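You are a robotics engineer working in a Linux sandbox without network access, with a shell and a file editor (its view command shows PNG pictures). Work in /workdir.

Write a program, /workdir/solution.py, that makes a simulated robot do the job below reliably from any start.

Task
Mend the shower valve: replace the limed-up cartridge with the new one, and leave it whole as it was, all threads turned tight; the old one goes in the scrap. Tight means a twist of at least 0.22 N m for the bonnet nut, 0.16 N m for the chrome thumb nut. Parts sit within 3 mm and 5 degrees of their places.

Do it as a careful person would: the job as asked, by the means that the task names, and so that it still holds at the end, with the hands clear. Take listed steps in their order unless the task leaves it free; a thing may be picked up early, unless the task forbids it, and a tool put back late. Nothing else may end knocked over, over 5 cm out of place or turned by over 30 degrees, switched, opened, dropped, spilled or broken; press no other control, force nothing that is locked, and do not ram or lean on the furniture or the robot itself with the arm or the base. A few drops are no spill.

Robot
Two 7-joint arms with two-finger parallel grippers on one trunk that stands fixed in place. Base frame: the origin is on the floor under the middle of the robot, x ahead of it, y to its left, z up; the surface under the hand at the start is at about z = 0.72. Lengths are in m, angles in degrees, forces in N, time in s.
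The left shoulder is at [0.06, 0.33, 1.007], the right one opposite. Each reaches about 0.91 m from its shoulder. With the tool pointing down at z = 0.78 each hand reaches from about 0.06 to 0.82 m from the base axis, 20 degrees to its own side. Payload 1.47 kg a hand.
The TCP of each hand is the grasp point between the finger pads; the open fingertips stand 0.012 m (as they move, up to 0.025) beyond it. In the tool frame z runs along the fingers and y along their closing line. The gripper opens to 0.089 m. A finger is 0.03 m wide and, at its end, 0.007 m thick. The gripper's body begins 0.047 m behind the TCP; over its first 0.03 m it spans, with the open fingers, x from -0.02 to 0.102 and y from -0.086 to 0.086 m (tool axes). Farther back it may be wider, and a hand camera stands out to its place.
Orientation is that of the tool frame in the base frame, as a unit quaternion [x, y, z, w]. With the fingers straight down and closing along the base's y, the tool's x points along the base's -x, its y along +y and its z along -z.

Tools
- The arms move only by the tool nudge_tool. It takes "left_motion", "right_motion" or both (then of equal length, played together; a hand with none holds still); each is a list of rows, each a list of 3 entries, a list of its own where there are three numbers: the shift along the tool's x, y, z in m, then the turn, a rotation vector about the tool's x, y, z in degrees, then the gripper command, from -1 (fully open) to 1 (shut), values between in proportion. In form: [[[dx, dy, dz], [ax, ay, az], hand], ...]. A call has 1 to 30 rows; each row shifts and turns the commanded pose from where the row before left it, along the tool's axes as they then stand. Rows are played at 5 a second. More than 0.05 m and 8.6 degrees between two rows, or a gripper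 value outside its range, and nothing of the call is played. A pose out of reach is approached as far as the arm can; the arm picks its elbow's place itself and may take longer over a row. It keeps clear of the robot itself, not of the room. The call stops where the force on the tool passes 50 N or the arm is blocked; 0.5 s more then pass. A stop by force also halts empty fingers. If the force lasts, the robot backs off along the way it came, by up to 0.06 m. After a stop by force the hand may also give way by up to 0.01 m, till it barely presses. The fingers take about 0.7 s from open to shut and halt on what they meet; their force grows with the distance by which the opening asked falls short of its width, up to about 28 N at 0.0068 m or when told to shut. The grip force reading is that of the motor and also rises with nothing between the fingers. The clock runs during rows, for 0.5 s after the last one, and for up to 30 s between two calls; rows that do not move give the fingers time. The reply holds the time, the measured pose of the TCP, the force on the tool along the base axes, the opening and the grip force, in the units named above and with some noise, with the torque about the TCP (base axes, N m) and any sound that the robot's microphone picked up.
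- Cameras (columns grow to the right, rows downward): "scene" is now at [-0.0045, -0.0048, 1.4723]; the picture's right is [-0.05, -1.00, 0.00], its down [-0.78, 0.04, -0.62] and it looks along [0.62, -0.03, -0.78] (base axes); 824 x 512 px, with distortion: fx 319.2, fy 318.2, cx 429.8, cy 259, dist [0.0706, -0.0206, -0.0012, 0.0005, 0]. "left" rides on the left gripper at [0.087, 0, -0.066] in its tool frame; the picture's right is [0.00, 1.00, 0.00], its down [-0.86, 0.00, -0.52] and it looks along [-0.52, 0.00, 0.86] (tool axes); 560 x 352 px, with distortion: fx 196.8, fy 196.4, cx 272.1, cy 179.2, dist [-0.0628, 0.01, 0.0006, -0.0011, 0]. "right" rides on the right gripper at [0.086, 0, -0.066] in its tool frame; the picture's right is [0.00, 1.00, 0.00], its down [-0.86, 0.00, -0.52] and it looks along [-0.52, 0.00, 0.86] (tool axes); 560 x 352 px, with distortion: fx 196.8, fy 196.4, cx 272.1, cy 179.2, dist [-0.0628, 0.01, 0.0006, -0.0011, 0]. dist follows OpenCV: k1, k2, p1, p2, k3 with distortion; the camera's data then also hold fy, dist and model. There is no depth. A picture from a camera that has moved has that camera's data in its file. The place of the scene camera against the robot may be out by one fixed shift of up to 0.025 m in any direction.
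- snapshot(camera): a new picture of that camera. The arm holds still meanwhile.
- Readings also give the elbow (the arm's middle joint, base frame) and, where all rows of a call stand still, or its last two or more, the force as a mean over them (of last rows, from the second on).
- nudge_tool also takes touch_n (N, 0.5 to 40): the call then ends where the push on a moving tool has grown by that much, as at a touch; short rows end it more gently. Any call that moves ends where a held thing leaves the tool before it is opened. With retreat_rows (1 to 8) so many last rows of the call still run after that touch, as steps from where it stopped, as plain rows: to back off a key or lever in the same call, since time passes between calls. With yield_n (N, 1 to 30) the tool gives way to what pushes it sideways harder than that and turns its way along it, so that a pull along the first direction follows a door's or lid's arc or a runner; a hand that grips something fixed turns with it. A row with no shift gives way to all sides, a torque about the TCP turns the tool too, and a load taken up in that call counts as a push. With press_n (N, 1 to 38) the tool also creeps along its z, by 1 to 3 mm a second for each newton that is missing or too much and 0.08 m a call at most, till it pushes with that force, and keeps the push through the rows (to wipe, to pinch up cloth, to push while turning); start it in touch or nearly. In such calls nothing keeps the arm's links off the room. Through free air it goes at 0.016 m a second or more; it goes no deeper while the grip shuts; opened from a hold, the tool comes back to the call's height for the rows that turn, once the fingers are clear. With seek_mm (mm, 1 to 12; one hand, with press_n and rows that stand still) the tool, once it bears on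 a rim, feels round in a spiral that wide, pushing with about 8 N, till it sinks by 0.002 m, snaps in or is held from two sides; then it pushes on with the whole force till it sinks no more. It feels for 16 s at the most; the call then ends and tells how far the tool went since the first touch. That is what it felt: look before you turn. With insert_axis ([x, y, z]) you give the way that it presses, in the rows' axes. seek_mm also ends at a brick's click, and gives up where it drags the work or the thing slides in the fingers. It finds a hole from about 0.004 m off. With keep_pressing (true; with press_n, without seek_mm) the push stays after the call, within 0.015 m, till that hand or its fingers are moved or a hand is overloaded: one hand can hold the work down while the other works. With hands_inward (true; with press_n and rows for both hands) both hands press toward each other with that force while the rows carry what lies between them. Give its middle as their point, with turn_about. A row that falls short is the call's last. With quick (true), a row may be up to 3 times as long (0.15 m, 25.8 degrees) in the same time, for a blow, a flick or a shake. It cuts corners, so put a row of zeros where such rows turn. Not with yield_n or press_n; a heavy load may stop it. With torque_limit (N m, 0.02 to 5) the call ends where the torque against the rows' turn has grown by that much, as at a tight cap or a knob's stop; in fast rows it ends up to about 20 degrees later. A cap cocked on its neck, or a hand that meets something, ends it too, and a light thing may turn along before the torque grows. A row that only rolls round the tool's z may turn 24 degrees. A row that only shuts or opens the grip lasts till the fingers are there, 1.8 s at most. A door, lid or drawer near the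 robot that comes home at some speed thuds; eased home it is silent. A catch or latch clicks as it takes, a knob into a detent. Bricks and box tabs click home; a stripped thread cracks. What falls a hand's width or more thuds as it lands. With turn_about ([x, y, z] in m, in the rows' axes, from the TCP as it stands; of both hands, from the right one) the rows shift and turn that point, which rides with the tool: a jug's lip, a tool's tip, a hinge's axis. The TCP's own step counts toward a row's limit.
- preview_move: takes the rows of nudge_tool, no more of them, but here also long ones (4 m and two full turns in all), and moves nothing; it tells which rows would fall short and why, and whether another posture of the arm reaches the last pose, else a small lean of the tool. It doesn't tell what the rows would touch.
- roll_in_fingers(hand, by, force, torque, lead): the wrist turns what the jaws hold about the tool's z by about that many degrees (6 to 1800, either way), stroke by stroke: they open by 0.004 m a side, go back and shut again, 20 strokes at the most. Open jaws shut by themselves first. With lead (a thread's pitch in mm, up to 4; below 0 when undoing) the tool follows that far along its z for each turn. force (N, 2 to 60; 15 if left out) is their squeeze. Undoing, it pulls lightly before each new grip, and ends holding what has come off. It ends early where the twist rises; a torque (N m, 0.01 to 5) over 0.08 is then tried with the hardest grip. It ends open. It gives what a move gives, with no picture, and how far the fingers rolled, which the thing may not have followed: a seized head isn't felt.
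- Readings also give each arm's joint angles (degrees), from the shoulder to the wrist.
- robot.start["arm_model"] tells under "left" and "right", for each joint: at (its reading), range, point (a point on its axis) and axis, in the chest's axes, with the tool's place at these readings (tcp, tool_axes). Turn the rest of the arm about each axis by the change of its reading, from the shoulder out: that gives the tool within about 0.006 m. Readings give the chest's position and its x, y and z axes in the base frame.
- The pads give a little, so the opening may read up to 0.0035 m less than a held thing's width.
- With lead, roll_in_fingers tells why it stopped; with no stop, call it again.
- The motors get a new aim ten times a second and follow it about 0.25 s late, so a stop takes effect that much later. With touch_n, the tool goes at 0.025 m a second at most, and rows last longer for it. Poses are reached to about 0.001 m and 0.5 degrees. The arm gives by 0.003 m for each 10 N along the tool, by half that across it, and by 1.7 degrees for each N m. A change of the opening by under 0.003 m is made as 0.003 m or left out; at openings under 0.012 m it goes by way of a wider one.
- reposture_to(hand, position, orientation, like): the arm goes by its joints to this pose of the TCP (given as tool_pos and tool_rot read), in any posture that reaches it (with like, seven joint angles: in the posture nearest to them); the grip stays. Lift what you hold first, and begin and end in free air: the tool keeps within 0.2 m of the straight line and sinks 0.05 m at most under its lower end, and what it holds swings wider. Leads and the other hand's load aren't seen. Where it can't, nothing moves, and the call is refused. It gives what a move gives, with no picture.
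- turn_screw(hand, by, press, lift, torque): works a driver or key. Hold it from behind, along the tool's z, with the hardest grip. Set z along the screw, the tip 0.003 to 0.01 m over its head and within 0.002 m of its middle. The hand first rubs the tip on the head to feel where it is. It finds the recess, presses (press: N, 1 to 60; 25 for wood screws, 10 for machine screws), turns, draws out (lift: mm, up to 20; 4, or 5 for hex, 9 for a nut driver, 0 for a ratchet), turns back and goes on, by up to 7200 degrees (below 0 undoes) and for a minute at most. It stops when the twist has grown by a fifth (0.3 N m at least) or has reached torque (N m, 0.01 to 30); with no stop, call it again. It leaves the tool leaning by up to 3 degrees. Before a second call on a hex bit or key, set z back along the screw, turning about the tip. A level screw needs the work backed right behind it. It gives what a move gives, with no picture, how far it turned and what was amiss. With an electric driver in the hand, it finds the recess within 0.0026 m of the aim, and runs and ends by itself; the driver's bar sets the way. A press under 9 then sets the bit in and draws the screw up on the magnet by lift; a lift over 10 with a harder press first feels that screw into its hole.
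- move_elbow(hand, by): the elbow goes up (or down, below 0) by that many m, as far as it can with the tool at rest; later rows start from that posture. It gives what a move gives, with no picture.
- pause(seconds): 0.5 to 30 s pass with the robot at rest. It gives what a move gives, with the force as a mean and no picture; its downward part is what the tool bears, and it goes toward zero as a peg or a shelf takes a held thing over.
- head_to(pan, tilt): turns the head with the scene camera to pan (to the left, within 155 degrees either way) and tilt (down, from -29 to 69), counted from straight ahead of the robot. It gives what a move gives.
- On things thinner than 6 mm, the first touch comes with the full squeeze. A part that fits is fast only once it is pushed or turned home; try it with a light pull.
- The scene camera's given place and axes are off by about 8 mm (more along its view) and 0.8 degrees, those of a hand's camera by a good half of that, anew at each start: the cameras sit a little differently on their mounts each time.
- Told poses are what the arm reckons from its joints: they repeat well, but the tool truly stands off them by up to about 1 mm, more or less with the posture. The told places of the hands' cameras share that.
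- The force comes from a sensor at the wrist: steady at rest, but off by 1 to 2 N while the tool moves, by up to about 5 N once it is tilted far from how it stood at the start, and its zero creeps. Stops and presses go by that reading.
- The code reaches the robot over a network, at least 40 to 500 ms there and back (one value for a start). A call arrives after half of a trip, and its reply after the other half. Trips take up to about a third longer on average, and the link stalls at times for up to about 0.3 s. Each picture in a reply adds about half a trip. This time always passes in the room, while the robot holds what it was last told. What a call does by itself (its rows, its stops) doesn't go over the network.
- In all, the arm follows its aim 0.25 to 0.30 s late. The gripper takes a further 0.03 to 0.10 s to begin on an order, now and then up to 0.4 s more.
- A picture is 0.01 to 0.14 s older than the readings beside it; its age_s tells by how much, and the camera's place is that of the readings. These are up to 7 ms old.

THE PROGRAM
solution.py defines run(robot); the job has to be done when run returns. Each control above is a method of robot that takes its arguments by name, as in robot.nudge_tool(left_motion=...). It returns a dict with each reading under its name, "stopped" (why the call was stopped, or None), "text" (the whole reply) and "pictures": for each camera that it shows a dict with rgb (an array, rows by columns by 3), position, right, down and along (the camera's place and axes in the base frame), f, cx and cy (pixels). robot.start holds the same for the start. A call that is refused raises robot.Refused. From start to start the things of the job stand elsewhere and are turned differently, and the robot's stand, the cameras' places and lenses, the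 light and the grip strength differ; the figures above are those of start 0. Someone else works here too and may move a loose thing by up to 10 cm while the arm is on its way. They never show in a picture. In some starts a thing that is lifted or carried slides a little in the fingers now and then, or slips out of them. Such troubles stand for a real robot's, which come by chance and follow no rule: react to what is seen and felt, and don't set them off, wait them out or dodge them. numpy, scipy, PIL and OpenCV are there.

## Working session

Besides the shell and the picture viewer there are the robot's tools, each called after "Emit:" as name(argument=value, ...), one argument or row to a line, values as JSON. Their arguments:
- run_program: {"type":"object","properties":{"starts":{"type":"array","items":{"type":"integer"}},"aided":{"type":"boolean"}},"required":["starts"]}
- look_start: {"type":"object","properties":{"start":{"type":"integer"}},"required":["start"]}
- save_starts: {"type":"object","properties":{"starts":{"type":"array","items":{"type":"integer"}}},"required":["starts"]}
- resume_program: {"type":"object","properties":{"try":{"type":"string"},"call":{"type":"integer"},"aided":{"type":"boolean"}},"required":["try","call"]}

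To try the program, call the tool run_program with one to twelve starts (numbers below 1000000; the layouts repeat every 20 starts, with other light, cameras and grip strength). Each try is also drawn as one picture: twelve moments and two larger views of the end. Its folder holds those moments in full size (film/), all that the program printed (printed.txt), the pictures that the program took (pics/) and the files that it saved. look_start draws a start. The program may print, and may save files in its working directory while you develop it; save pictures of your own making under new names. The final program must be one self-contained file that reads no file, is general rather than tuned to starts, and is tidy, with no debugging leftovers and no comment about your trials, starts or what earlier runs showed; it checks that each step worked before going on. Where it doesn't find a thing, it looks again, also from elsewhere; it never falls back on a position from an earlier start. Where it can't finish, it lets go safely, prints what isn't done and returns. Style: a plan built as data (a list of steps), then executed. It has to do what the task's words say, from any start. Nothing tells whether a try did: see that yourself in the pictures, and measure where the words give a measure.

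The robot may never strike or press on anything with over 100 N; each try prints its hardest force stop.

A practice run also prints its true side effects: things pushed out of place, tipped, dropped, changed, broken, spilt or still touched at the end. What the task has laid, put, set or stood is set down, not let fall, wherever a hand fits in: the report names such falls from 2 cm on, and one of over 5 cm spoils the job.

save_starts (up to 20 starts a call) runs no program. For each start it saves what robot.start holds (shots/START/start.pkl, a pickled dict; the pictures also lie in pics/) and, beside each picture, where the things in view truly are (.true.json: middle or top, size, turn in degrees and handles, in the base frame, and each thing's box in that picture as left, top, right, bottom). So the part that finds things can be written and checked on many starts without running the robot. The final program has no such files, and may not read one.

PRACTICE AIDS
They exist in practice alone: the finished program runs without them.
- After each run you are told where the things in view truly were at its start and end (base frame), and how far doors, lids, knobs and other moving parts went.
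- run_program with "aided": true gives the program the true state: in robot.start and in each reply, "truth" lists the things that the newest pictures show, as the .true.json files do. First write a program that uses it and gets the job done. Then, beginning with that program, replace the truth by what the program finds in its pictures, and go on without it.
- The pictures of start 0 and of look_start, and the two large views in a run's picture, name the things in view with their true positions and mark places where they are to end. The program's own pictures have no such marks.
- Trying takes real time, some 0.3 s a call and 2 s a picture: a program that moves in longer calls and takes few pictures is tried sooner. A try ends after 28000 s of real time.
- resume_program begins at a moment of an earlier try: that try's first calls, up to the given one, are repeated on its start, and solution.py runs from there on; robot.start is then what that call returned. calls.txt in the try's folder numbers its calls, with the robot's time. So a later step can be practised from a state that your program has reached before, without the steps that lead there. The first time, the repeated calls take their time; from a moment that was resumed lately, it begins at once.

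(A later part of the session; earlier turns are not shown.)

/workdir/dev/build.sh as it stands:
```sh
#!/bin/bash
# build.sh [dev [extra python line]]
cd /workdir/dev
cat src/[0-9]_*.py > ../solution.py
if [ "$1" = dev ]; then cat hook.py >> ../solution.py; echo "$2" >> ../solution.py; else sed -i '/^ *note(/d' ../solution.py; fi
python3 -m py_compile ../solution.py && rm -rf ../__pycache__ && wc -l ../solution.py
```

```bash
cd /workdir/runs/014_start0; cut -c1-200 trace.txt; cat printed.txt
```

```text
== find the valve
1 t4 l _run_code>survey>withdraw p 0.3296 0.4207 1.0495 e -0.1 0.1 119.9 F 0.1 -0.3 0.0 Tz -0.01 g 0.0888 0 j7 -66 
2 t8 r _run_code>survey>withdraw p 0.3302 -0.4196 1.0511 e 0.2 0.3 -119.9 F 0.0 0.5 -0.1 Tz 0.00 g 0.0888 0 j7 -53 
3 t9 r _run_module_as_main>_run_code>survey p 0.3303 -0.4194 1.0509 e 0.1 0.2 -119.7 F 0.0 0.4 0.0 Tz 0.00 g 0.0888 0 j7 -53 
4 snap scene _run_module_as_main>_run_code>survey
== measure it with the right hand
5 t14 r _run_code>gauge>travel p 0.5237 -0.0817 1.0209 e 0.2 -0.1 -90.0 F 0.0 0.4 -0.2 Tz 0.00 g 0.0888 0 j7 -65 
        T shower valve leaflet 0.905 -0.021 0.853 y-102 t0
6 snap right _run_module_as_main>_run_code>gauge
7 t17 r _run_code>gauge>travel p 0.5672 -0.1257 0.9506 e -0.0 -0.2 -60.0 F -0.3 0.4 0.0 Tz 0.00 g 0.0888 0 j7 -103 
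8 snap right _run_module_as_main>_run_code>gauge
9 t19 r _run_code>gauge>travel p 0.5237 -0.0503 0.9105 e -0.0 -0.2 -89.8 F -0.2 0.5 -0.1 Tz 0.00 g 0.0888 0 j7 -65 
        T scrap tray 0.685 0.310 0.735 y-90 t0
10 snap right _run_module_as_main>_run_code>gauge
11 t23 r _run_code>gauge>travel p 0.4534 -0.0495 0.9100 e 0.0 0.1 -179.9 F 0.2 -0.2 -0.3 Tz -0.01 g 0.0888 0 j7 32 
12 snap right _run_module_as_main>_run_code>gauge
13 t27 r _run_code>gauge>travel p 0.5233 -0.0497 0.9101 e 0.0 0.2 90.2 F -0.5 0.7 -0.1 Tz 0.00 g 0.0888 0 j7 110 
14 snap right _run_module_as_main>_run_code>gauge
15 t29 r _run_code>gauge>jaws p 0.5235 -0.0501 0.9100 e 0.0 0.2 90.2 F -0.3 0.4 -0.1 Tz 0.00 g 0.0000 23 j7 109 
16 t32 r _run_code>gauge>travel p 0.5251 -0.0500 0.9080 e 0.1 0.2 -179.8 F 0.0 0.1 -0.2 Tz 0.00 g 0.0000 22 j7 24 
17 t37 r _run_code>gauge>feel p 0.5250 -0.0499 0.8898 e 0.1 0.1 -179.9 F -0.5 -0.1 0.5 Tz 0.00 g 0.0000 22 j7 23 stopped in row 21 (right hand): touch
18 t38 r _run_module_as_main>_run_code>gauge p 0.5244 -0.0503 0.9098 e 0.1 0.2 -179.9 F -0.4 0.3 -0.2 Tz 0.00 g 0.0000 23 j7 24 
== measure it with the left hand
19 t43 r use>withdraw>travel p 0.3300 -0.4206 1.0493 e -0.2 -0.1 -120.0 F -0.2 0.0 -0.2 Tz 0.00 g 0.0000 23 j7 -42 
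20 t47 l _run_code>gauge>travel p 0.5244 -0.0107 1.0209 e -0.2 0.0 90.2 F -0.3 -0.1 0.3 Tz 0.00 g 0.0888 0 j7 -52 
21 snap left _run_module_as_main>_run_code>gauge
22 t50 l _run_code>gauge>travel p 0.5677 0.0247 0.9502 e -0.2 -0.0 60.1 F -0.3 0.0 0.0 Tz 0.00 g 0.0888 0 j7 -86 
23 snap left _run_module_as_main>_run_code>gauge
24 t53 l _run_code>gauge>travel p 0.5238 -0.0505 0.9106 e -0.2 -0.1 89.8 F 0.1 -0.1 0.3 Tz -0.01 g 0.0888 0 j7 -48 
25 snap left _run_module_as_main>_run_code>gauge
26 t56 l _run_code>gauge>travel p 0.4540 -0.0504 0.9101 e -0.1 0.0 180.0 F 0.1 0.2 0.1 Tz 0.01 g 0.0888 0 j7 43 
27 snap left _run_module_as_main>_run_code>gauge
28 t60 l _run_code>gauge>travel p 0.5243 -0.0507 0.9104 e -0.2 0.0 -90.0 F 0.0 0.3 0.6 Tz 0.01 g 0.0888 0 j7 124 
29 snap left _run_module_as_main>_run_code>gauge
30 t62 l _run_code>gauge>jaws p 0.5244 -0.0506 0.9102 e -0.2 -0.0 -90.1 F 0.0 0.3 0.5 Tz 0.01 g 0.0000 22 j7 124 
31 t66 l _run_code>gauge>travel p 0.5228 -0.0501 0.9104 e 0.0 0.0 180.0 F -0.2 -0.1 0.3 Tz 0.00 g 0.0000 22 j7 39 
32 t71 l _run_code>gauge>feel p 0.5232 -0.0501 0.8894 e 0.0 0.0 -179.9 F 0.5 0.1 0.6 Tz 0.00 g 0.0000 23 j7 38 stopped in row 24 (left hand): touch
33 t72 l _run_module_as_main>_run_code>gauge p 0.5227 -0.0501 0.9084 e 0.0 0.0 -179.9 F 0.4 0.0 -0.2 Tz 0.00 g 0.0000 22 j7 38 
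== take off the handle
34 t73 l lift_off>grip>jaws p 0.5232 -0.0502 0.9092 e 0.1 0.1 -179.9 F 0.4 -0.1 -0.1 Tz 0.00 g 0.0601 0 j7 38 
35 t78 l lift_off>grip>travel p 0.5229 -0.0498 0.9103 e -0.2 0.1 29.7 F -0.2 -0.2 0.3 Tz 0.01 g 0.0601 0 j7 -104 
36 t79 l lift_off>grip>settle p 0.5233 -0.0509 0.8926 e -0.3 0.1 29.8 F -0.1 0.0 0.3 Tz 0.00 g 0.0601 0 j7 -104 
37 t80 l lift_off>grip>settle p 0.5239 -0.0494 0.8908 e -0.2 0.1 29.8 F 0.0 0.0 0.4 Tz 0.00 g 0.0601 0 j7 -104 
38 t81 l lift_off>grip>settle p 0.5239 -0.0495 0.8922 e -0.2 0.1 29.8 F 0.3 -0.2 -0.1 Tz 0.00 g 0.0601 0 j7 -104 
39 t83 l lift_off>grip>feel p 0.5235 -0.0501 0.8617 e -0.2 0.1 29.8 F -0.3 0.0 -0.2 Tz 0.00 g 0.0601 0 j7 -103 
40 t84 l lift_off>grip>settle p 0.5236 -0.0498 0.8606 e -0.2 0.1 29.8 F -0.1 0.1 -0.2 Tz -0.01 g 0.0601 0 j7 -103 
41 t85 l lift_off>grip>settle p 0.5236 -0.0499 0.8607 e -0.2 0.1 29.8 F -0.2 0.2 -0.1 Tz -0.01 g 0.0601 0 j7 -103 
42 t86 l lift_off>grip>settle p 0.5247 -0.0502 0.8619 e -0.2 0.1 29.8 F -0.3 0.1 0.0 Tz 0.00 g 0.0601 0 j7 -103 
43 t87 l lift_off>grip>settle p 0.5235 -0.0498 0.8605 e -0.2 0.1 29.8 F -0.2 0.1 -0.2 Tz 0.00 g 0.0601 0 j7 -103 
44 t88 l lift_off>grip>jaws p 0.5236 -0.0499 0.8608 e -0.3 0.1 29.8 F -0.2 -0.1 0.0 Tz -0.01 g 0.0439 28 j7 -103 
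45 t91 l take_off>lift_off>feel p 0.5239 -0.0500 0.8924 e -0.3 0.1 29.8 F 0.0 0.1 -1.0 Tz -0.01 g 0.0439 28 j7 -104 
        T shower handle 0.505 -0.050 0.882 y-90 t0
46 t96 l put_aside>set_down>travel p 0.4836 0.3696 0.7903 e -0.3 0.0 59.9 F -0.1 0.0 -1.3 Tz 0.00 g 0.0439 28 j7 -125 
        T shower handle 0.467 0.360 0.780 y-60 t0
47 t97 l put_aside>set_down>feel p 0.4843 0.3697 0.7610 e -0.3 0.0 59.9 F -0.1 0.1 -1.3 Tz 0.01 g 0.0439 28 j7 -125 
        T shower handle 0.468 0.360 0.750 y-60 t0
48 t102 l put_aside>set_down>feel p 0.4844 0.3697 0.7452 e -0.3 0.0 59.9 F 0.2 -0.4 0.2 Tz 0.01 g 0.0439 28 j7 -124 stopped in row 19 (left hand): touch
        T shower handle 0.468 0.361 0.735 y-60 t0
49 t103 l set_down>release>jaws p 0.4844 0.3698 0.7452 e -0.3 0.0 59.9 F -0.2 -0.5 0.2 Tz 0.01 g 0.0580 0 j7 -124 
50 t104 l put_aside>set_down>release p 0.4838 0.3694 0.7810 e -0.3 0.0 59.9 F 0.1 0.1 0.2 Tz 0.00 g 0.0580 0 j7 -125 
== take off the stop ring
51 t105 l lift_off>grip>jaws p 0.4840 0.3694 0.7811 e -0.3 0.0 59.9 F 0.2 0.1 0.1 Tz -0.01 g 0.0480 0 j7 -125 
52 t111 l lift_off>grip>travel p 0.5227 -0.0510 0.8817 e 0.2 -0.3 89.8 F 0.2 0.3 0.2 Tz 0.00 g 0.0480 0 j7 -44 
53 t112 l lift_off>grip>settle p 0.5236 -0.0503 0.8630 e 0.2 -0.3 89.8 F -0.1 -0.1 0.1 Tz 0.00 g 0.0480 0 j7 -44 
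54 t112 l lift_off>grip>settle p 0.5234 -0.0503 0.8631 e 0.2 -0.2 89.8 F 0.0 0.0 0.0 Tz 0.00 g 0.0480 0 j7 -44 
55 t113 l lift_off>grip>settle p 0.5244 -0.0501 0.8628 e 0.2 -0.3 89.8 F -0.1 0.3 0.0 Tz 0.00 g 0.0480 0 j7 -44 
56 t114 l lift_off>grip>settle p 0.5242 -0.0500 0.8639 e 0.2 -0.2 89.8 F 0.0 0.2 0.0 Tz 0.00 g 0.0480 0 j7 -44 
57 t116 l lift_off>grip>feel p 0.5240 -0.0501 0.8520 e 0.2 -0.3 89.8 F -0.3 0.0 -0.1 Tz 0.00 g 0.0480 0 j7 -43 
58 t116 l lift_off>grip>settle p 0.5243 -0.0501 0.8513 e 0.2 -0.2 89.8 F -0.3 0.0 0.0 Tz 0.01 g 0.0480 0 j7 -43 
59 t117 l lift_off>grip>settle p 0.5242 -0.0501 0.8513 e 0.2 -0.2 89.8 F -0.3 0.0 0.0 Tz 0.00 g 0.0480 0 j7 -43 
60 t118 l lift_off>grip>settle p 0.5236 -0.0492 0.8499 e 0.2 -0.2 89.8 F -0.1 -0.2 -0.1 Tz -0.01 g 0.0480 0 j7 -43 
61 t119 l lift_off>grip>settle p 0.5238 -0.0504 0.8501 e 0.2 -0.2 89.8 F -0.3 -0.4 -0.1 Tz 0.00 g 0.0480 0 j7 -43 
62 t120 l lift_off>grip>jaws p 0.5240 -0.0503 0.8502 e 0.2 -0.2 89.8 F -0.4 -0.5 0.0 Tz 0.00 g 0.0316 28 j7 -43 
63 t123 l take_off>lift_off>feel p 0.5241 -0.0504 0.8930 e 0.2 -0.2 89.8 F -0.5 0.2 0.2 Tz 0.00 g 0.0316 28 j7 -44 
64 t128 l put_aside>set_down>travel p 0.5655 0.3897 0.7920 e 0.1 -0.2 179.7 F -0.1 0.2 0.0 Tz 0.00 g 0.0316 28 j7 -9 
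65 t130 l put_aside>set_down>feel p 0.5652 0.3895 0.7637 e 0.1 -0.2 179.7 F -0.1 -0.3 -0.1 Tz 0.01 g 0.0316 28 j7 -9 
66 t134 l put_aside>set_down>feel p 0.5655 0.3896 0.7456 e 0.1 -0.2 179.7 F -0.1 -0.1 0.3 Tz 0.00 g 0.0316 28 j7 -9 stopped in row 21 (left hand): touch
67 t136 l set_down>release>jaws p 0.5655 0.3896 0.7456 e 0.1 -0.2 179.7 F -0.1 -0.1 0.0 Tz 0.00 g 0.0456 0 j7 -9 
68 t137 l put_aside>set_down>release p 0.5644 0.3895 0.7633 e 0.1 -0.2 179.7 F -0.1 0.1 0.0 Tz 0.01 g 0.0456 0 j7 -9 
== undo the left thumb nut
69 t138 l lift_off>grip>jaws p 0.5654 0.3895 0.7631 e 0.1 -0.2 179.7 F -0.1 0.1 -0.2 Tz 0.01 g 0.0396 0 j7 -9 
70 t142 l lift_off>grip>travel p 0.5234 0.0094 0.8683 e 0.1 -0.6 90.2 F -0.3 -0.1 0.1 Tz 0.01 g 0.0396 0 j7 -48 
71 t143 l lift_off>grip>settle p 0.5244 0.0097 0.8495 e -0.1 -0.4 90.2 F 0.0 0.1 0.3 Tz 0.00 g 0.0396 0 j7 -48 
72 t144 l lift_off>grip>settle p 0.5237 0.0100 0.8497 e -0.1 -0.4 90.2 F -0.2 0.1 -0.2 Tz 0.00 g 0.0396 0 j7 -48 
73 t145 l lift_off>grip>settle p 0.5237 0.0100 0.8505 e -0.1 -0.4 90.2 F -0.3 0.1 0.1 Tz 0.00 g 0.0396 0 j7 -48 
74 t146 l lift_off>grip>feel p 0.5236 0.0106 0.8350 e 0.1 -0.4 90.2 F -0.1 0.1 0.0 Tz 0.00 g 0.0396 0 j7 -48 
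75 t147 l lift_off>grip>settle p 0.5237 0.0107 0.8337 e 0.1 -0.4 90.2 F -0.5 0.0 0.5 Tz 0.00 g 0.0396 0 j7 -47 
76 t148 l lift_off>grip>settle p 0.5248 0.0098 0.8340 e -0.1 -0.4 90.2 F -0.4 0.3 0.1 Tz 0.00 g 0.0396 0 j7 -47 
77 t149 l lift_off>grip>settle p 0.5235 0.0098 0.8338 e -0.1 -0.4 90.2 F -0.2 0.1 0.1 Tz -0.01 g 0.0396 0 j7 -47 
78 t150 l lift_off>grip>settle p 0.5235 0.0100 0.8337 e -0.1 -0.4 90.2 F -0.3 0.2 0.0 Tz 0.00 g 0.0396 0 j7 -47 
79 t151 l lift_off>grip>jaws p 0.5241 0.0100 0.8330 e -0.1 -0.4 90.2 F 0.0 -1.7 0.3 Tz 0.07 g 0.0241 28 j7 -47 
80 t217 l lift_off>unscrew>roll p 0.5237 0.0101 0.8356 e -0.4 -0.1 -30.0 F -0.8 0.1 0.3 Tz -0.01 g 0.0360 0 j7 175 fingers rolled: -960.0 | strokes: 6
        T chrome thumb nut 0.525 0.010 0.817 y150 t0
81 t218 l lift_off>unscrew>jaws p 0.5237 0.0101 0.8356 e -0.4 -0.1 -30.0 F -0.8 0.2 0.3 Tz -0.01 g 0.0360 0 j7 175 
82 t219 l lift_off>unscrew>settle p 0.5238 0.0099 0.8368 e -0.0 0.1 -30.0 F -0.5 0.0 -0.1 Tz 0.00 g 0.0360 0 j7 176 
83 t220 l lift_off>unscrew>settle p 0.5247 0.0100 0.8355 e -0.0 0.1 -30.0 F -0.6 -0.2 -0.1 Tz 0.00 g 0.0360 0 j7 176 
84 t221 l lift_off>unscrew>settle p 0.5238 0.0100 0.8368 e -0.0 0.1 -30.0 F -0.3 0.1 0.3 Tz 0.00 g 0.0360 0 j7 176 
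85 t222 l lift_off>unscrew>settle p 0.5239 0.0100 0.8366 e -0.0 0.1 -30.0 F -0.4 -0.1 0.3 Tz -0.01 g 0.0360 0 j7 176 
86 t295 l lift_off>unscrew>roll p 0.5242 0.0096 0.8385 e 0.2 0.6 -30.3 F -0.1 0.3 0.1 Tz -0.01 g 0.0360 0 j7 176 fingers rolled: -900.0 | strokes: 6
        T chrome thumb nut 0.525 0.010 0.820 y-31 t0
87 t296 l lift_off>unscrew>jaws p 0.5242 0.0096 0.8385 e 0.2 0.6 -30.3 F -0.1 0.2 0.1 Tz -0.01 g 0.0360 0 j7 176 
88 t297 l lift_off>unscrew>settle p 0.5240 0.0097 0.8384 e 0.0 0.0 -30.1 F -0.1 0.0 0.1 Tz -0.01 g 0.0360 0 j7 176 
89 t298 l lift_off>unscrew>settle p 0.5241 0.0097 0.8385 e 0.0 0.0 -30.1 F -0.1 0.0 0.1 Tz -0.02 g 0.0360 0 j7 176 
90 t329 l lift_off>unscrew>roll p 0.5240 0.0098 0.8445 e 0.1 0.1 -30.4 F -0.4 0.4 -0.2 Tz -0.02 g 0.0241 28 j7 176 fingers rolled: -360.0 | strokes: 3 | stopped: it has come off its thread and is stil
        T chrome thumb nut 0.525 0.010 0.825 y-31 t0
        T chrome thumb nut 0.525 -0.110 0.814 y-90 t0
91 t330 l lift_off>unscrew>jaws p 0.5240 0.0099 0.8444 e 0.1 0.1 -30.4 F -0.4 0.3 -0.3 Tz -0.01 g 0.0241 28 j7 176 
92 t331 l take_off>lift_off>feel p 0.5242 0.0102 0.8609 e 0.1 0.1 -30.4 F 0.0 0.1 -0.1 Tz -0.01 g 0.0241 28 j7 175 
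        T chrome thumb nut 0.525 0.010 0.842 y-31 t0
93 t336 l put_aside>set_down>travel p 0.4827 0.4504 0.7964 e 0.1 0.2 -59.5 F -0.2 0.4 0.0 Tz -0.01 g 0.0241 28 j7 92 
        T chrome thumb nut 0.483 0.451 0.777 y-60 t0
94 t337 l put_aside>set_down>feel p 0.4831 0.4502 0.7678 e 0.1 0.2 -59.9 F -0.2 0.2 -0.3 Tz -0.01 g 0.0241 28 j7 87 
        T chrome thumb nut 0.484 0.451 0.749 y-60 t0
        T chrome thumb nut 0.525 -0.110 0.814 y-90 t0
95 t343 l put_aside>set_down>feel p 0.4834 0.4501 0.7462 e 0.1 0.1 -60.0 F -0.2 0.4 0.2 Tz -0.01 g 0.0241 28 j7 84 stopped in row 25 (left hand): touch
        T chrome thumb nut 0.485 0.451 0.727 y-60 t0
96 t344 l set_down>release>jaws p 0.4834 0.4501 0.7462 e 0.1 0.1 -60.0 F -0.4 0.2 0.2 Tz -0.01 g 0.0380 0 j7 84 
97 t345 l put_aside>set_down>release p 0.4830 0.4502 0.7670 e 0.1 0.1 -60.0 F 0.0 0.0 -0.1 Tz -0.02 g 0.0380 0 j7 87 
== undo the right thumb nut
      * valve left [ 0.5241 -0.0499  0.72  ] 0.03 mount [-0.0028  0.0004  0.0016 -0.0033 -0.0094  0.0057]
      * valve right [ 0.5253 -0.0503  0.7204] 0.25 mount [-0.001   0.001  -0.0027  0.0056 -0.0038 -0.0067]
      * cpu 5
```

```bash
cd /workdir/dev; ./build.sh dev
```

```text
1168 ../solution.py
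```

Emit:
run_program(
  starts=[20,21,22,23,24,25,26,27,28,29,30,31],
  aided=true,
)

```text
start 20: the program ran to its end; ended at 1542 s after 432 calls; force stops 0; side effects: none; picture: runs/015_start20/film.png
truly, at the start (base frame, m): new cartridge middle [0.526, -0.301, 0.77], turned -111.0 degrees; face plate middle [0.525, -0.05, 0.814], turned -90.0 degrees; shower handle middle [0.505, -0.05, 0.85], turned -90.0 degrees; chrome thumb nut middle [0.525, 0.01, 0.814], turned -90.0 degrees; chrome thumb nut middle [0.525, -0.11, 0.814], turned -90.0 degrees; scrap top [0.685, 0.31, 0.724], turned -90.0 degrees
truly, at the end (base frame, m): new cartridge middle [0.524, -0.051, 0.806], turned -91.0 degrees; face plate middle [0.525, -0.051, 0.814], turned -90.0 degrees; stop ring middle [0.525, -0.051, 0.83], turned -91.0 degrees; shower handle middle [0.506, -0.052, 0.85], turned -87.0 degrees; chrome thumb nut middle [0.525, 0.01, 0.814], turned -7.0 degrees; chrome thumb nut middle [0.525, -0.11, 0.814], turned -25.0 degrees; limed-up cartridge middle [0.686, 0.303, 0.774], turned 60.0 degrees; scrap top [0.685, 0.31, 0.724], turned -90.0 degrees
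The valve is mended.

start 21: the program ran to its end; ended at 1685 s after 470 calls; force stops 0; side effects: none; picture: runs/015_start21/film.png
truly, at the start (base frame, m): new cartridge middle [0.62, -0.126, 0.77], turned 96.0 degrees; face plate middle [0.575, 0.05, 0.814], turned -90.0 degrees; stop ring middle [0.575, 0.05, 0.83], turned -90.0 degrees; shower handle middle [0.555, 0.05, 0.85], turned -90.0 degrees; chrome thumb nut middle [0.575, 0.11, 0.814], turned -90.0 degrees; chrome thumb nut middle [0.575, -0.01, 0.814], turned -90.0 degrees; scrap top [0.735, 0.41, 0.724], turned -90.0 degrees; scrap tray middle [0.735, 0.41, 0.735], turned -90.0 degrees
truly, at the end (base frame, m): new cartridge middle [0.573, 0.05, 0.806], turned -90.0 degrees; face plate middle [0.575, 0.05, 0.814], turned -90.0 degrees; stop ring middle [0.575, 0.049, 0.83], turned -90.0 degrees; shower handle middle [0.555, 0.051, 0.85], turned -94.0 degrees; chrome thumb nut middle [0.575, 0.11, 0.814], turned -10.0 degrees; chrome thumb nut middle [0.575, -0.01, 0.814], turned 124.0 degrees; limed-up cartridge middle [0.737, 0.407, 0.774], turned 60.0 degrees; scrap top [0.735, 0.41, 0.724], turned -90.0 degrees
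screw on the bonnet nut: the bonnet nut slid in the fingers
screw on the bonnet nut: the bonnet nut slid in the fingers
The valve is mended.

start 22: the program ran to its end; ended at 1774 s after 432 calls; force stops 0; side effects: none; picture: runs/015_start22/film.png
truly, at the start (base frame, m): new cartridge middle [0.513, -0.296, 0.77], turned 123.0 degrees; face plate middle [0.575, -0.1, 0.814], turned -90.0 degrees; shower handle middle [0.555, -0.1, 0.85], turned -90.0 degrees; chrome thumb nut middle [0.575, -0.04, 0.814], turned -90.0 degrees; chrome thumb nut middle [0.575, -0.16, 0.814], turned -90.0 degrees; scrap top [0.735, 0.26, 0.724], turned -90.0 degrees
truly, at the end (base frame, m): new cartridge middle [0.574, -0.1, 0.806], turned -91.0 degrees; face plate middle [0.575, -0.1, 0.814], turned -90.0 degrees; stop ring middle [0.576, -0.101, 0.83], turned -91.0 degrees; shower handle middle [0.556, -0.099, 0.85], turned -94.0 degrees; chrome thumb nut middle [0.575, -0.04, 0.814], turned -11.0 degrees; chrome thumb nut middle [0.575, -0.16, 0.814], turned 80.0 degrees; limed-up cartridge middle [0.737, 0.257, 0.774], turned 60.0 degrees; scrap top [0.735, 0.26, 0.724], turned -90.0 degrees
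fit the handle: the handle slid in the fingers
The valve is mended.

start 23: the program ran to its end; ended at 1878 s after 498 calls; force stops 0; side effects: none; picture: runs/015_start23/film.png
truly, at the start (base frame, m): new cartridge middle [0.738, -0.179, 0.77], turned -118.0 degrees; face plate middle [0.575, -0.05, 0.814], turned -90.0 degrees; stop ring middle [0.575, -0.05, 0.83], turned -90.0 degrees; shower handle middle [0.555, -0.05, 0.85], turned -90.0 degrees; chrome thumb nut middle [0.575, 0.01, 0.814], turned -90.0 degrees; chrome thumb nut middle [0.575, -0.11, 0.814], turned -90.0 degrees; scrap top [0.735, 0.31, 0.724], turned -90.0 degrees; scrap tray middle [0.735, 0.31, 0.735], turned -90.0 degrees
truly, at the end (base frame, m): new cartridge middle [0.573, -0.05, 0.806], turned -91.0 degrees; face plate middle [0.576, -0.05, 0.814], turned -90.0 degrees; stop ring middle [0.575, -0.05, 0.83], turned -91.0 degrees; shower handle middle [0.555, -0.049, 0.85], turned -94.0 degrees; chrome thumb nut middle [0.575, 0.01, 0.814], turned -6.0 degrees; chrome thumb nut middle [0.575, -0.11, 0.814], turned -37.0 degrees; limed-up cartridge middle [0.736, 0.309, 0.774], turned 60.0 degrees; scrap top [0.735, 0.31, 0.724], turned -90.0 degrees
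put the old cartridge in the scrap: the old cartridge did not come to stand where it should
fit the new cartridge: the new cartridge slid in the fingers
fit the new cartridge: the new cartridge would not go onto its seat
The valve is mended.

start 24: the program ran to its end; ended at 1797 s after 504 calls; force stops 0; side effects: none; picture: runs/015_start24/film.png
truly, at the start (base frame, m): new cartridge middle [0.465, -0.406, 0.77], turned 159.0 degrees; face plate middle [0.375, 0.0, 0.814], turned -90.0 degrees; shower handle middle [0.355, 0.0, 0.85], turned -90.0 degrees; chrome thumb nut middle [0.375, 0.06, 0.814], turned -90.0 degrees; chrome thumb nut middle [0.375, -0.06, 0.814], turned -90.0 degrees; scrap top [0.535, 0.36, 0.724], turned -90.0 degrees; scrap tray middle [0.535, 0.36, 0.735], turned -90.0 degrees; shower valve leaflet middle [0.743, -0.035, 0.853], turned -91.0 degrees
truly, at the end (base frame, m): new cartridge middle [0.373, 0.0, 0.806], turned -90.0 degrees; face plate middle [0.376, 0.0, 0.814], turned -90.0 degrees; stop ring middle [0.375, 0.0, 0.83], turned -90.0 degrees; shower handle middle [0.356, 0.001, 0.85], turned -93.0 degrees; chrome thumb nut middle [0.375, 0.06, 0.814], turned 8.0 degrees; chrome thumb nut middle [0.375, -0.06, 0.814], turned -42.0 degrees; limed-up cartridge middle [0.537, 0.356, 0.774], turned 60.0 degrees; scrap top [0.535, 0.36, 0.724], turned -90.0 degrees; scrap tray middle [0.535, 0.36, 0.735], turned -90.0 degrees
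measure it with the left hand: the face plate's edges were not clear
fit the new cartridge: the new cartridge slid in the fingers
fit the new cartridge: the new cartridge slipped out of the fingers
fit the new cartridge: the new cartridge slid in the fingers
fit the handle: the handle slid in the fingers
The valve is mended.

start 25: the program ran to its end; ended at 1633 s after 432 calls; force stops 0; side effects: none; picture: runs/015_start25/film.png
truly, at the start (base frame, m): new cartridge middle [0.408, -0.257, 0.77], turned -103.0 degrees; face plate middle [0.475, -0.05, 0.814], turned -90.0 degrees; shower handle middle [0.455, -0.05, 0.85], turned -90.0 degrees; chrome thumb nut middle [0.475, 0.01, 0.814], turned -90.0 degrees; chrome thumb nut middle [0.475, -0.11, 0.814], turned -90.0 degrees; scrap top [0.635, 0.31, 0.724], turned -90.0 degrees; scrap tray middle [0.635, 0.31, 0.735], turned -90.0 degrees
truly, at the end (base frame, m): new cartridge middle [0.473, -0.05, 0.806], turned -90.0 degrees; face plate middle [0.476, -0.049, 0.814], turned -90.0 degrees; stop ring middle [0.475, -0.05, 0.83], turned -90.0 degrees; shower handle middle [0.455, -0.051, 0.85], turned -86.0 degrees; chrome thumb nut middle [0.475, 0.01, 0.814], turned -16.0 degrees; chrome thumb nut middle [0.475, -0.11, 0.814], turned 116.0 degrees; limed-up cartridge middle [0.636, 0.307, 0.774], turned 60.0 degrees; scrap top [0.635, 0.31, 0.724], turned -90.0 degrees
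screw on the left thumb nut: the fingers did not close on the left thumb nut
The valve is mended.

start 26: the program ran to its end; ended at 1700 s after 474 calls; force stops 0; side effects: none; picture: runs/015_start26/film.png
truly, at the start (base frame, m): new cartridge middle [0.697, -0.141, 0.77], turned 169.0 degrees; face plate middle [0.575, 0.05, 0.814], turned -90.0 degrees; shower handle middle [0.555, 0.05, 0.85], turned -90.0 degrees; chrome thumb nut middle [0.575, 0.11, 0.814], turned -90.0 degrees; chrome thumb nut middle [0.575, -0.01, 0.814], turned -90.0 degrees; scrap top [0.735, 0.41, 0.724], turned -90.0 degrees
truly, at the end (base frame, m): new cartridge middle [0.573, 0.05, 0.806], turned -90.0 degrees; face plate middle [0.576, 0.05, 0.814], turned -90.0 degrees; stop ring middle [0.575, 0.05, 0.83], turned -90.0 degrees; shower handle middle [0.555, 0.051, 0.85], turned -94.0 degrees; chrome thumb nut middle [0.575, 0.11, 0.814], turned -12.0 degrees; chrome thumb nut middle [0.575, -0.01, 0.814], turned -70.0 degrees; limed-up cartridge middle [0.739, 0.406, 0.774], turned 60.0 degrees; scrap top [0.735, 0.41, 0.724], turned -90.0 degrees
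measure it with the left hand: the face plate's edges were not clear
fit the new cartridge: the new cartridge slid in the fingers
screw on the bonnet nut: the bonnet nut slid in the fingers
The valve is mended.

start 27: the program ran to its end; ended at 1695 s after 498 calls; force stops 0; side effects: none; picture: runs/015_start27/film.png
truly, at the start (base frame, m): new cartridge middle [0.717, -0.307, 0.77], turned 133.0 degrees; face plate middle [0.525, -0.1, 0.814], turned -90.0 degrees; stop ring middle [0.525, -0.1, 0.83], turned -90.0 degrees; shower handle middle [0.505, -0.1, 0.85], turned -90.0 degrees; chrome thumb nut middle [0.525, -0.04, 0.814], turned -90.0 degrees; chrome thumb nut middle [0.525, -0.16, 0.814], turned -90.0 degrees; scrap top [0.685, 0.26, 0.724], turned -90.0 degrees; scrap tray middle [0.685, 0.26, 0.735], turned -90.0 degrees
truly, at the end (base frame, m): new cartridge middle [0.523, -0.101, 0.806], turned -90.0 degrees; face plate middle [0.525, -0.1, 0.814], turned -90.0 degrees; stop ring middle [0.525, -0.101, 0.83], turned -90.0 degrees; shower handle middle [0.505, -0.1, 0.85], turned -94.0 degrees; chrome thumb nut middle [0.525, -0.04, 0.814], turned -8.0 degrees; chrome thumb nut middle [0.525, -0.16, 0.814], turned -15.0 degrees; limed-up cartridge middle [0.688, 0.255, 0.774], turned 60.0 degrees; scrap top [0.685, 0.26, 0.724], turned -90.0 degrees
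measure it with the right hand: the face plate's edges were not clear
take off the handle: the handle did not come to stand where it should
fit the handle: the handle slid in the fingers
fit the handle: the handle slid in the fingers
fit the handle: the handle slid in the fingers
The valve is mended.

start 28: the program ran to its end; ended at 1519 s after 420 calls; force stops 0; side effects: none; picture: runs/015_start28/film.png
truly, at the start (base frame, m): new cartridge middle [0.557, -0.332, 0.77], turned 99.0 degrees; face plate middle [0.375, 0.0, 0.814], turned -90.0 degrees; stop ring middle [0.375, 0.0, 0.83], turned -90.0 degrees; shower handle middle [0.355, 0.0, 0.85], turned -90.0 degrees; chrome thumb nut middle [0.375, 0.06, 0.814], turned -90.0 degrees; chrome thumb nut middle [0.375, -0.06, 0.814], turned -90.0 degrees; scrap top [0.535, 0.36, 0.724], turned -90.0 degrees; scrap tray middle [0.535, 0.36, 0.735], turned -90.0 degrees; shower valve leaflet middle [0.735, -0.051, 0.853], turned -73.0 degrees
truly, at the end (base frame, m): new cartridge middle [0.373, 0.0, 0.806], turned -91.0 degrees; face plate middle [0.375, 0.001, 0.814], turned -90.0 degrees; stop ring middle [0.375, 0.0, 0.83], turned -91.0 degrees; shower handle middle [0.355, 0.001, 0.85], turned -94.0 degrees; chrome thumb nut middle [0.375, 0.06, 0.814], turned 7.0 degrees; chrome thumb nut middle [0.375, -0.06, 0.814], turned -58.0 degrees; limed-up cartridge middle [0.537, 0.356, 0.774], turned 60.0 degrees; scrap top [0.535, 0.36, 0.724], turned -90.0 degrees; scrap tray middle [0.535, 0.36, 0.735], turned -90.0 degrees
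The valve is mended.

start 29: the program ran to its end; ended at 1586 s after 417 calls; force stops 0; side effects: none; picture: runs/015_start29/film.png
truly, at the start (base frame, m): new cartridge middle [0.735, -0.3, 0.77], turned 108.0 degrees; face plate middle [0.425, 0.0, 0.814], turned -90.0 degrees; shower handle middle [0.405, 0.0, 0.85], turned -90.0 degrees; chrome thumb nut middle [0.425, 0.06, 0.814], turned -90.0 degrees; chrome thumb nut middle [0.425, -0.06, 0.814], turned -90.0 degrees; scrap top [0.585, 0.36, 0.724], turned -90.0 degrees; shower valve leaflet middle [0.676, 0.034, 0.853], turned -81.0 degrees
truly, at the end (base frame, m): new cartridge middle [0.423, 0.0, 0.806], turned -90.0 degrees; face plate middle [0.426, 0.0, 0.814], turned -90.0 degrees; stop ring middle [0.425, 0.0, 0.83], turned -90.0 degrees; shower handle middle [0.405, 0.001, 0.85], turned -92.0 degrees; chrome thumb nut middle [0.425, 0.06, 0.814], turned 21.0 degrees; chrome thumb nut middle [0.425, -0.06, 0.814], turned -74.0 degrees; limed-up cartridge middle [0.586, 0.356, 0.774], turned 60.0 degrees; scrap top [0.585, 0.36, 0.724], turned -90.0 degrees; scrap tray middle [0.585, 0.36, 0.735], turned -90.0 degrees
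The valve is mended.

start 30: the program ran to its end; ended at 1588 s after 410 calls; force stops 0; side effects: none; picture: runs/015_start30/film.png
truly, at the start (base frame, m): new cartridge middle [0.72, -0.066, 0.77], turned 66.0 degrees; face plate middle [0.575, 0.05, 0.814], turned -90.0 degrees; shower handle middle [0.555, 0.05, 0.85], turned -90.0 degrees; chrome thumb nut middle [0.575, 0.11, 0.814], turned -90.0 degrees; chrome thumb nut middle [0.575, -0.01, 0.814], turned -90.0 degrees; scrap top [0.735, 0.41, 0.724], turned -90.0 degrees
truly, at the end (base frame, m): new cartridge middle [0.573, 0.05, 0.806], turned -89.0 degrees; face plate middle [0.576, 0.049, 0.814], turned -90.0 degrees; stop ring middle [0.575, 0.05, 0.83], turned -90.0 degrees; shower handle middle [0.555, 0.049, 0.85], turned -87.0 degrees; chrome thumb nut middle [0.575, 0.11, 0.814], turned -10.0 degrees; chrome thumb nut middle [0.575, -0.01, 0.814], turned -131.0 degrees; limed-up cartridge middle [0.736, 0.407, 0.774], turned 60.0 degrees; scrap top [0.735, 0.41, 0.724], turned -90.0 degrees
The valve is mended.

start 31: the program ran to its end; ended at 1697 s after 490 calls; force stops 0; side effects: none; picture: runs/015_start31/film.png
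truly, at the start (base frame, m): new cartridge middle [0.462, -0.355, 0.77], turned 125.0 degrees; face plate middle [0.475, 0.0, 0.814], turned -90.0 degrees; shower handle middle [0.455, 0.0, 0.85], turned -90.0 degrees; chrome thumb nut middle [0.475, 0.06, 0.814], turned -90.0 degrees; chrome thumb nut middle [0.475, -0.06, 0.814], turned -90.0 degrees; scrap top [0.635, 0.36, 0.724], turned -90.0 degrees; shower valve leaflet middle [0.719, -0.103, 0.853], turned -104.0 degrees
truly, at the end (base frame, m): new cartridge middle [0.473, 0.0, 0.806], turned -89.0 degrees; face plate middle [0.475, 0.0, 0.814], turned -90.0 degrees; stop ring middle [0.474, 0.0, 0.83], turned -91.0 degrees; shower handle middle [0.454, -0.001, 0.85], turned -87.0 degrees; chrome thumb nut middle [0.475, 0.06, 0.814], turned -12.0 degrees; chrome thumb nut middle [0.475, -0.06, 0.814], turned -38.0 degrees; limed-up cartridge middle [0.637, 0.357, 0.774], turned 60.0 degrees; scrap top [0.635, 0.36, 0.724], turned -90.0 degrees; scrap tray middle [0.635, 0.36, 0.735], turned -90.0 degrees
fit the new cartridge: the new cartridge would not go onto its seat
screw on the right thumb nut: the right thumb nut slid in the fingers
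screw on the right thumb nut: the right thumb nut slid in the fingers
The valve is mended.
```

```bash
cd /workdir/runs; for i in 20 21 22 23 24 25 26 27 28 29 30 31; do echo -n "$i: "; grep -h '^      \* \(slid\|proud\)' 015_start$i/trace.txt | sed 's/      \* //; s/seen //; s/slid /s/; s/proud /p/' | tr '\n' '|'; echo; done; sed -n '/== fit the handle/,$p' 015_start21/trace.txt | cut -c1-170
```

```text
20: s0.54 0.63 0.65|p0.1|s0.14 0.95 0.88|p-0.3|s0.15 0.60 0.62|p0.4|s0.26 0.94 1.00|p0.6|s0.46 0.69 0.69|p0.5|s0.29 0.87 0.84|p0.4|s0.35 0.78 0.74|p0.0|
21: s0.25 0.58 0.53|p0.4|s1.37 0.82 0.88|s2.05 0.95 0.88|s0.38 0.82 0.80|p-0.2|s0.40 0.60 0.64|p0.4|s0.17 0.81 0.77|p0.7|s0.19 0.96 0.86|p0.5|s0.16 0.76 0.87|p0.5|s0.41 0.65 0.64|p0.1|
22: s0.35 0.54 0.60|p0.1|s0.70 0.95 0.92|p-0.1|s0.65 0.61 0.67|p0.3|s0.17 0.84 1.00|p0.4|s0.24 0.88 0.92|p0.5|s0.29 0.90 0.85|p0.5|s2.73 0.61 0.46|s0.97 0.59 0.48|p-0.2|
23: s2.34 0.61 0.42|s0.23 0.71 0.61|s0.51 0.70 0.63|p0.0|s0.67 0.95 0.91|p-0.3|s0.35 0.62 0.60|p0.5|s0.30 0.84 0.86|p0.7|s0.23 0.92 0.76|p0.3|s0.42 0.78 0.79|p0.3|s0.87 0.65 0.79|p0.0|
24: s2.76 0.52 0.43|s2.12 0.65 0.62|s0.16 0.64 0.62|p-0.1|s0.90 0.96 0.82|p-0.4|s0.50 0.60 0.62|p0.0|s0.15 0.94 0.88|p0.8|s0.14 0.81 0.71|p0.2|s0.17 0.82 0.90|p0.2|s1.40 0.67 0.43|s0.69 0.70 0.57|p-0.3|
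25: s0.24 0.65 0.69|p0.0|s0.23 0.94 0.96|p-1.2|s0.21 0.62 0.60|p-0.7|s0.13 0.82 0.80|p0.6|s0.06 0.76 0.92|p-0.6|s0.31 0.92 0.88|p-0.6|s1.13 0.72 0.75|p-1.3|
26: s1.46 0.48 0.44|s0.35 0.54 0.50|p-0.1|s1.28 0.88 0.86|s0.09 0.97 0.92|p-0.3|s0.36 0.69 0.66|p0.4|s0.15 0.79 0.83|p0.5|s0.12 0.90 0.83|p0.4|s0.22 0.78 0.83|p0.3|s1.04 0.68 0.74|p-0.1|
27: s0.59 0.58 0.63|p-0.1|s0.95 0.85 0.85|p-0.1|s0.20 0.60 0.62|p0.3|s0.57 0.90 0.98|p0.4|s0.07 0.88 0.86|p0.6|s0.14 0.81 0.90|p0.5|s2.75 0.70 0.46|s2.54 0.64 0.63|s1.59 0.71 0.73|s0.54 0.70 0.71|p0.0|
28: s1.00 0.61 0.70|p-0.0|s0.17 0.98 0.85|p-0.0|s0.10 0.60 0.65|p0.6|s0.15 0.86 0.84|p0.5|s0.31 0.90 0.73|p0.5|s0.38 0.86 0.77|p0.6|s0.42 0.63 0.66|p0.1|
29: s0.43 0.53 0.51|p-0.3|s1.08 0.96 0.92|p-0.2|s0.62 0.63 0.67|p0.4|s0.10 0.87 0.86|p0.4|s0.17 0.73 0.76|p0.4|s0.26 0.85 0.65|p0.4|s0.69 0.59 0.65|p0.0|
30: s0.35 0.57 0.62|p-0.1|s0.10 0.95 0.87|p-0.3|s0.20 0.68 0.65|p0.3|s0.19 0.90 0.84|p0.6|s0.48 0.87 0.73|p0.4|s0.17 0.83 0.89|p-0.0|s0.17 0.75 0.77|p-0.1|
31: s0.65 0.24 0.25|s0.13 0.70 0.63|p-0.2|s0.22 0.97 0.90|p-0.5|s0.30 0.67 0.73|p0.2|s2.71 0.30 0.30|s2.74 0.25 0.31|s0.30 0.20 0.24|p0.5|s0.11 0.81 0.71|p0.3|s0.25 0.92 0.65|p0.5|s0.22 0.74 0.74|p-0.1|
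== fit the handle
442 t1638 l locate>look_for>travel p 0.4885 0.4958 0.8623 e 0.3 -0.2 149.7 F 0.0 -0.3 -0.2 Tz 0.03 g 0.0177 0 j7 -52 
443 snap left _l>locate>look_for
      * located handle 0.5354 0.4685 yaw 3.9
444 t1641 l fit>grip>jaws p 0.4884 0.4954 0.8624 e 0.1 -0.1 149.7 F -0.2 -0.5 0.2 Tz 0.03 g 0.0600 0 j7 -52 
445 t1643 l fit>grip>travel p 0.5350 0.4679 0.7951 e 0.4 -0.1 153.6 F -0.2 -0.3 -0.1 Tz 0.02 g 0.0600 0 j7 -43 
446 t1644 l fit>grip>settle p 0.5353 0.4683 0.7768 e 0.2 -0.1 153.5 F -0.2 -0.1 0.2 Tz 0.04 g 0.0600 0 j7 -43 
447 t1645 l fit>grip>settle p 0.5348 0.4681 0.7764 e 0.4 -0.1 154.1 F -0.3 -0.2 0.3 Tz 0.03 g 0.0600 0 j7 -43 
448 t1646 l fit>grip>settle p 0.5357 0.4691 0.7770 e -0.1 -0.2 154.1 F -0.2 -0.2 -0.1 Tz 0.04 g 0.0600 0 j7 -42 
449 t1647 l fit>grip>settle p 0.5360 0.4679 0.7773 e -0.1 -0.2 154.1 F -0.3 -0.4 -0.1 Tz 0.03 g 0.0600 0 j7 -42 
450 t1649 l fit>grip>feel p 0.5352 0.4680 0.7469 e -0.1 -0.2 154.1 F -0.4 -0.5 0.3 Tz 0.03 g 0.0600 0 j7 -42 
451 t1650 l fit>grip>settle p 0.5352 0.4680 0.7459 e -0.1 -0.2 154.1 F -0.2 -0.5 0.2 Tz 0.03 g 0.0600 0 j7 -42 
452 t1651 l fit>grip>settle p 0.5351 0.4681 0.7459 e -0.1 -0.2 154.1 F -0.2 -0.3 0.4 Tz 0.03 g 0.0600 0 j7 -42 
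453 t1652 l fit>grip>settle p 0.5363 0.4691 0.7460 e -0.1 -0.2 154.1 F -0.3 -0.2 0.3 Tz 0.04 g 0.0600 0 j7 -42 
454 t1653 l fit>grip>settle p 0.5354 0.4683 0.7466 e -0.1 -0.2 154.1 F -0.1 -0.4 -0.1 Tz 0.02 g 0.0600 0 j7 -42 
455 t1655 l fit>grip>jaws p 0.5354 0.4681 0.7465 e -0.1 -0.2 154.1 F 0.0 -0.3 0.0 Tz 0.04 g 0.0440 28 j7 -42 
456 snap left _run_code>fit>seen_in_hand
457 t1660 l _run_code>fit>travel p 0.5740 0.0480 0.9015 e -0.1 0.2 150.2 F -0.3 -0.7 -1.2 Tz 0.03 g 0.0440 28 j7 4 
        T shower handle 0.554 0.050 0.890 y-94 t1
458 snap left _run_code>fit>seen_in_hand
      * slid 0.41 seen 0.65 0.64
459 t1662 l fit>insert>settle p 0.5744 0.0489 0.8857 e -0.1 0.2 150.2 F -0.5 -0.3 -1.3 Tz 0.03 g 0.0440 28 j7 4 
        T shower handle 0.555 0.051 0.874 y-94 t1
460 t1663 l fit>insert>settle p 0.5742 0.0490 0.8859 e -0.1 0.1 150.2 F -0.3 -0.5 -1.4 Tz 0.03 g 0.0440 28 j7 4 
461 t1664 l fit>insert>settle p 0.5743 0.0490 0.8863 e -0.1 0.2 150.2 F -0.4 -0.5 -1.3 Tz 0.03 g 0.0440 28 j7 4 
462 t1668 l fit>insert>feel p 0.5749 0.0488 0.8617 e -0.1 0.1 150.2 F -0.6 -0.3 0.3 Tz 0.03 g 0.0440 28 j7 5 stopped in row 20 (left hand): touch
        T shower handle 0.555 0.051 0.850 y-94 t0
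463 t1670 l fit>release>jaws p 0.5749 0.0488 0.8616 e -0.1 0.1 150.2 F -0.5 -0.3 0.2 Tz 0.04 g 0.0580 0 j7 5 
464 t1671 l _run_code>fit>release p 0.5736 0.0487 0.8973 e -0.1 0.1 150.2 F -0.2 0.0 0.0 Tz 0.04 g 0.0580 0 j7 4 
465 t1672 l _run_code>fit>standing_proud p 0.5743 0.0488 0.9082 e -0.1 0.1 150.2 F 0.1 -0.2 -0.1 Tz 0.02 g 0.0580 0 j7 4 
466 t1674 l fit>standing_proud>jaws p 0.5743 0.0487 0.9083 e -0.1 0.1 150.2 F -0.2 -0.3 -0.2 Tz 0.02 g 0.0240 0 j7 4 
467 t1675 l _run_code>fit>standing_proud p 0.5743 0.0488 0.9083 e -0.1 0.1 150.2 F -0.2 -0.2 -0.1 Tz 0.02 g 0.0240 0 j7 4 
468 t1678 l fit>standing_proud>feel p 0.5738 0.0486 0.8906 e 0.1 -0.3 150.2 F -0.6 -0.2 1.1 Tz 0.04 g 0.0240 0 j7 4 stopped in row 15 (left hand): touch
469 t1680 l _run_code>fit>standing_proud p 0.5740 0.0487 0.9101 e -0.1 0.1 150.2 F -0.4 -0.2 0.1 Tz 0.03 g 0.0240 0 j7 4 
      * proud 0.1
== take the hands clear
470 t1685 l clear_hands>withdraw>travel p 0.3294 0.4202 1.0486 e -0.1 0.1 119.7 F -0.1 -0.6 0.1 Tz 0.03 g 0.0240 0 j7 -70 
      * PRINT The valve is mended.
      * valve left [0.5744 0.049  0.7202] -0.02 mount [-0.0023 -0.0022  0.0005 -0.0015 -0.0036  0.0001]
      * valve right [0.5753 0.0502 0.7207] 0.06 mount [-0.0002  0.0044 -0.005  -0.0006  0.0016  0.0037]
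      * cpu 9
```

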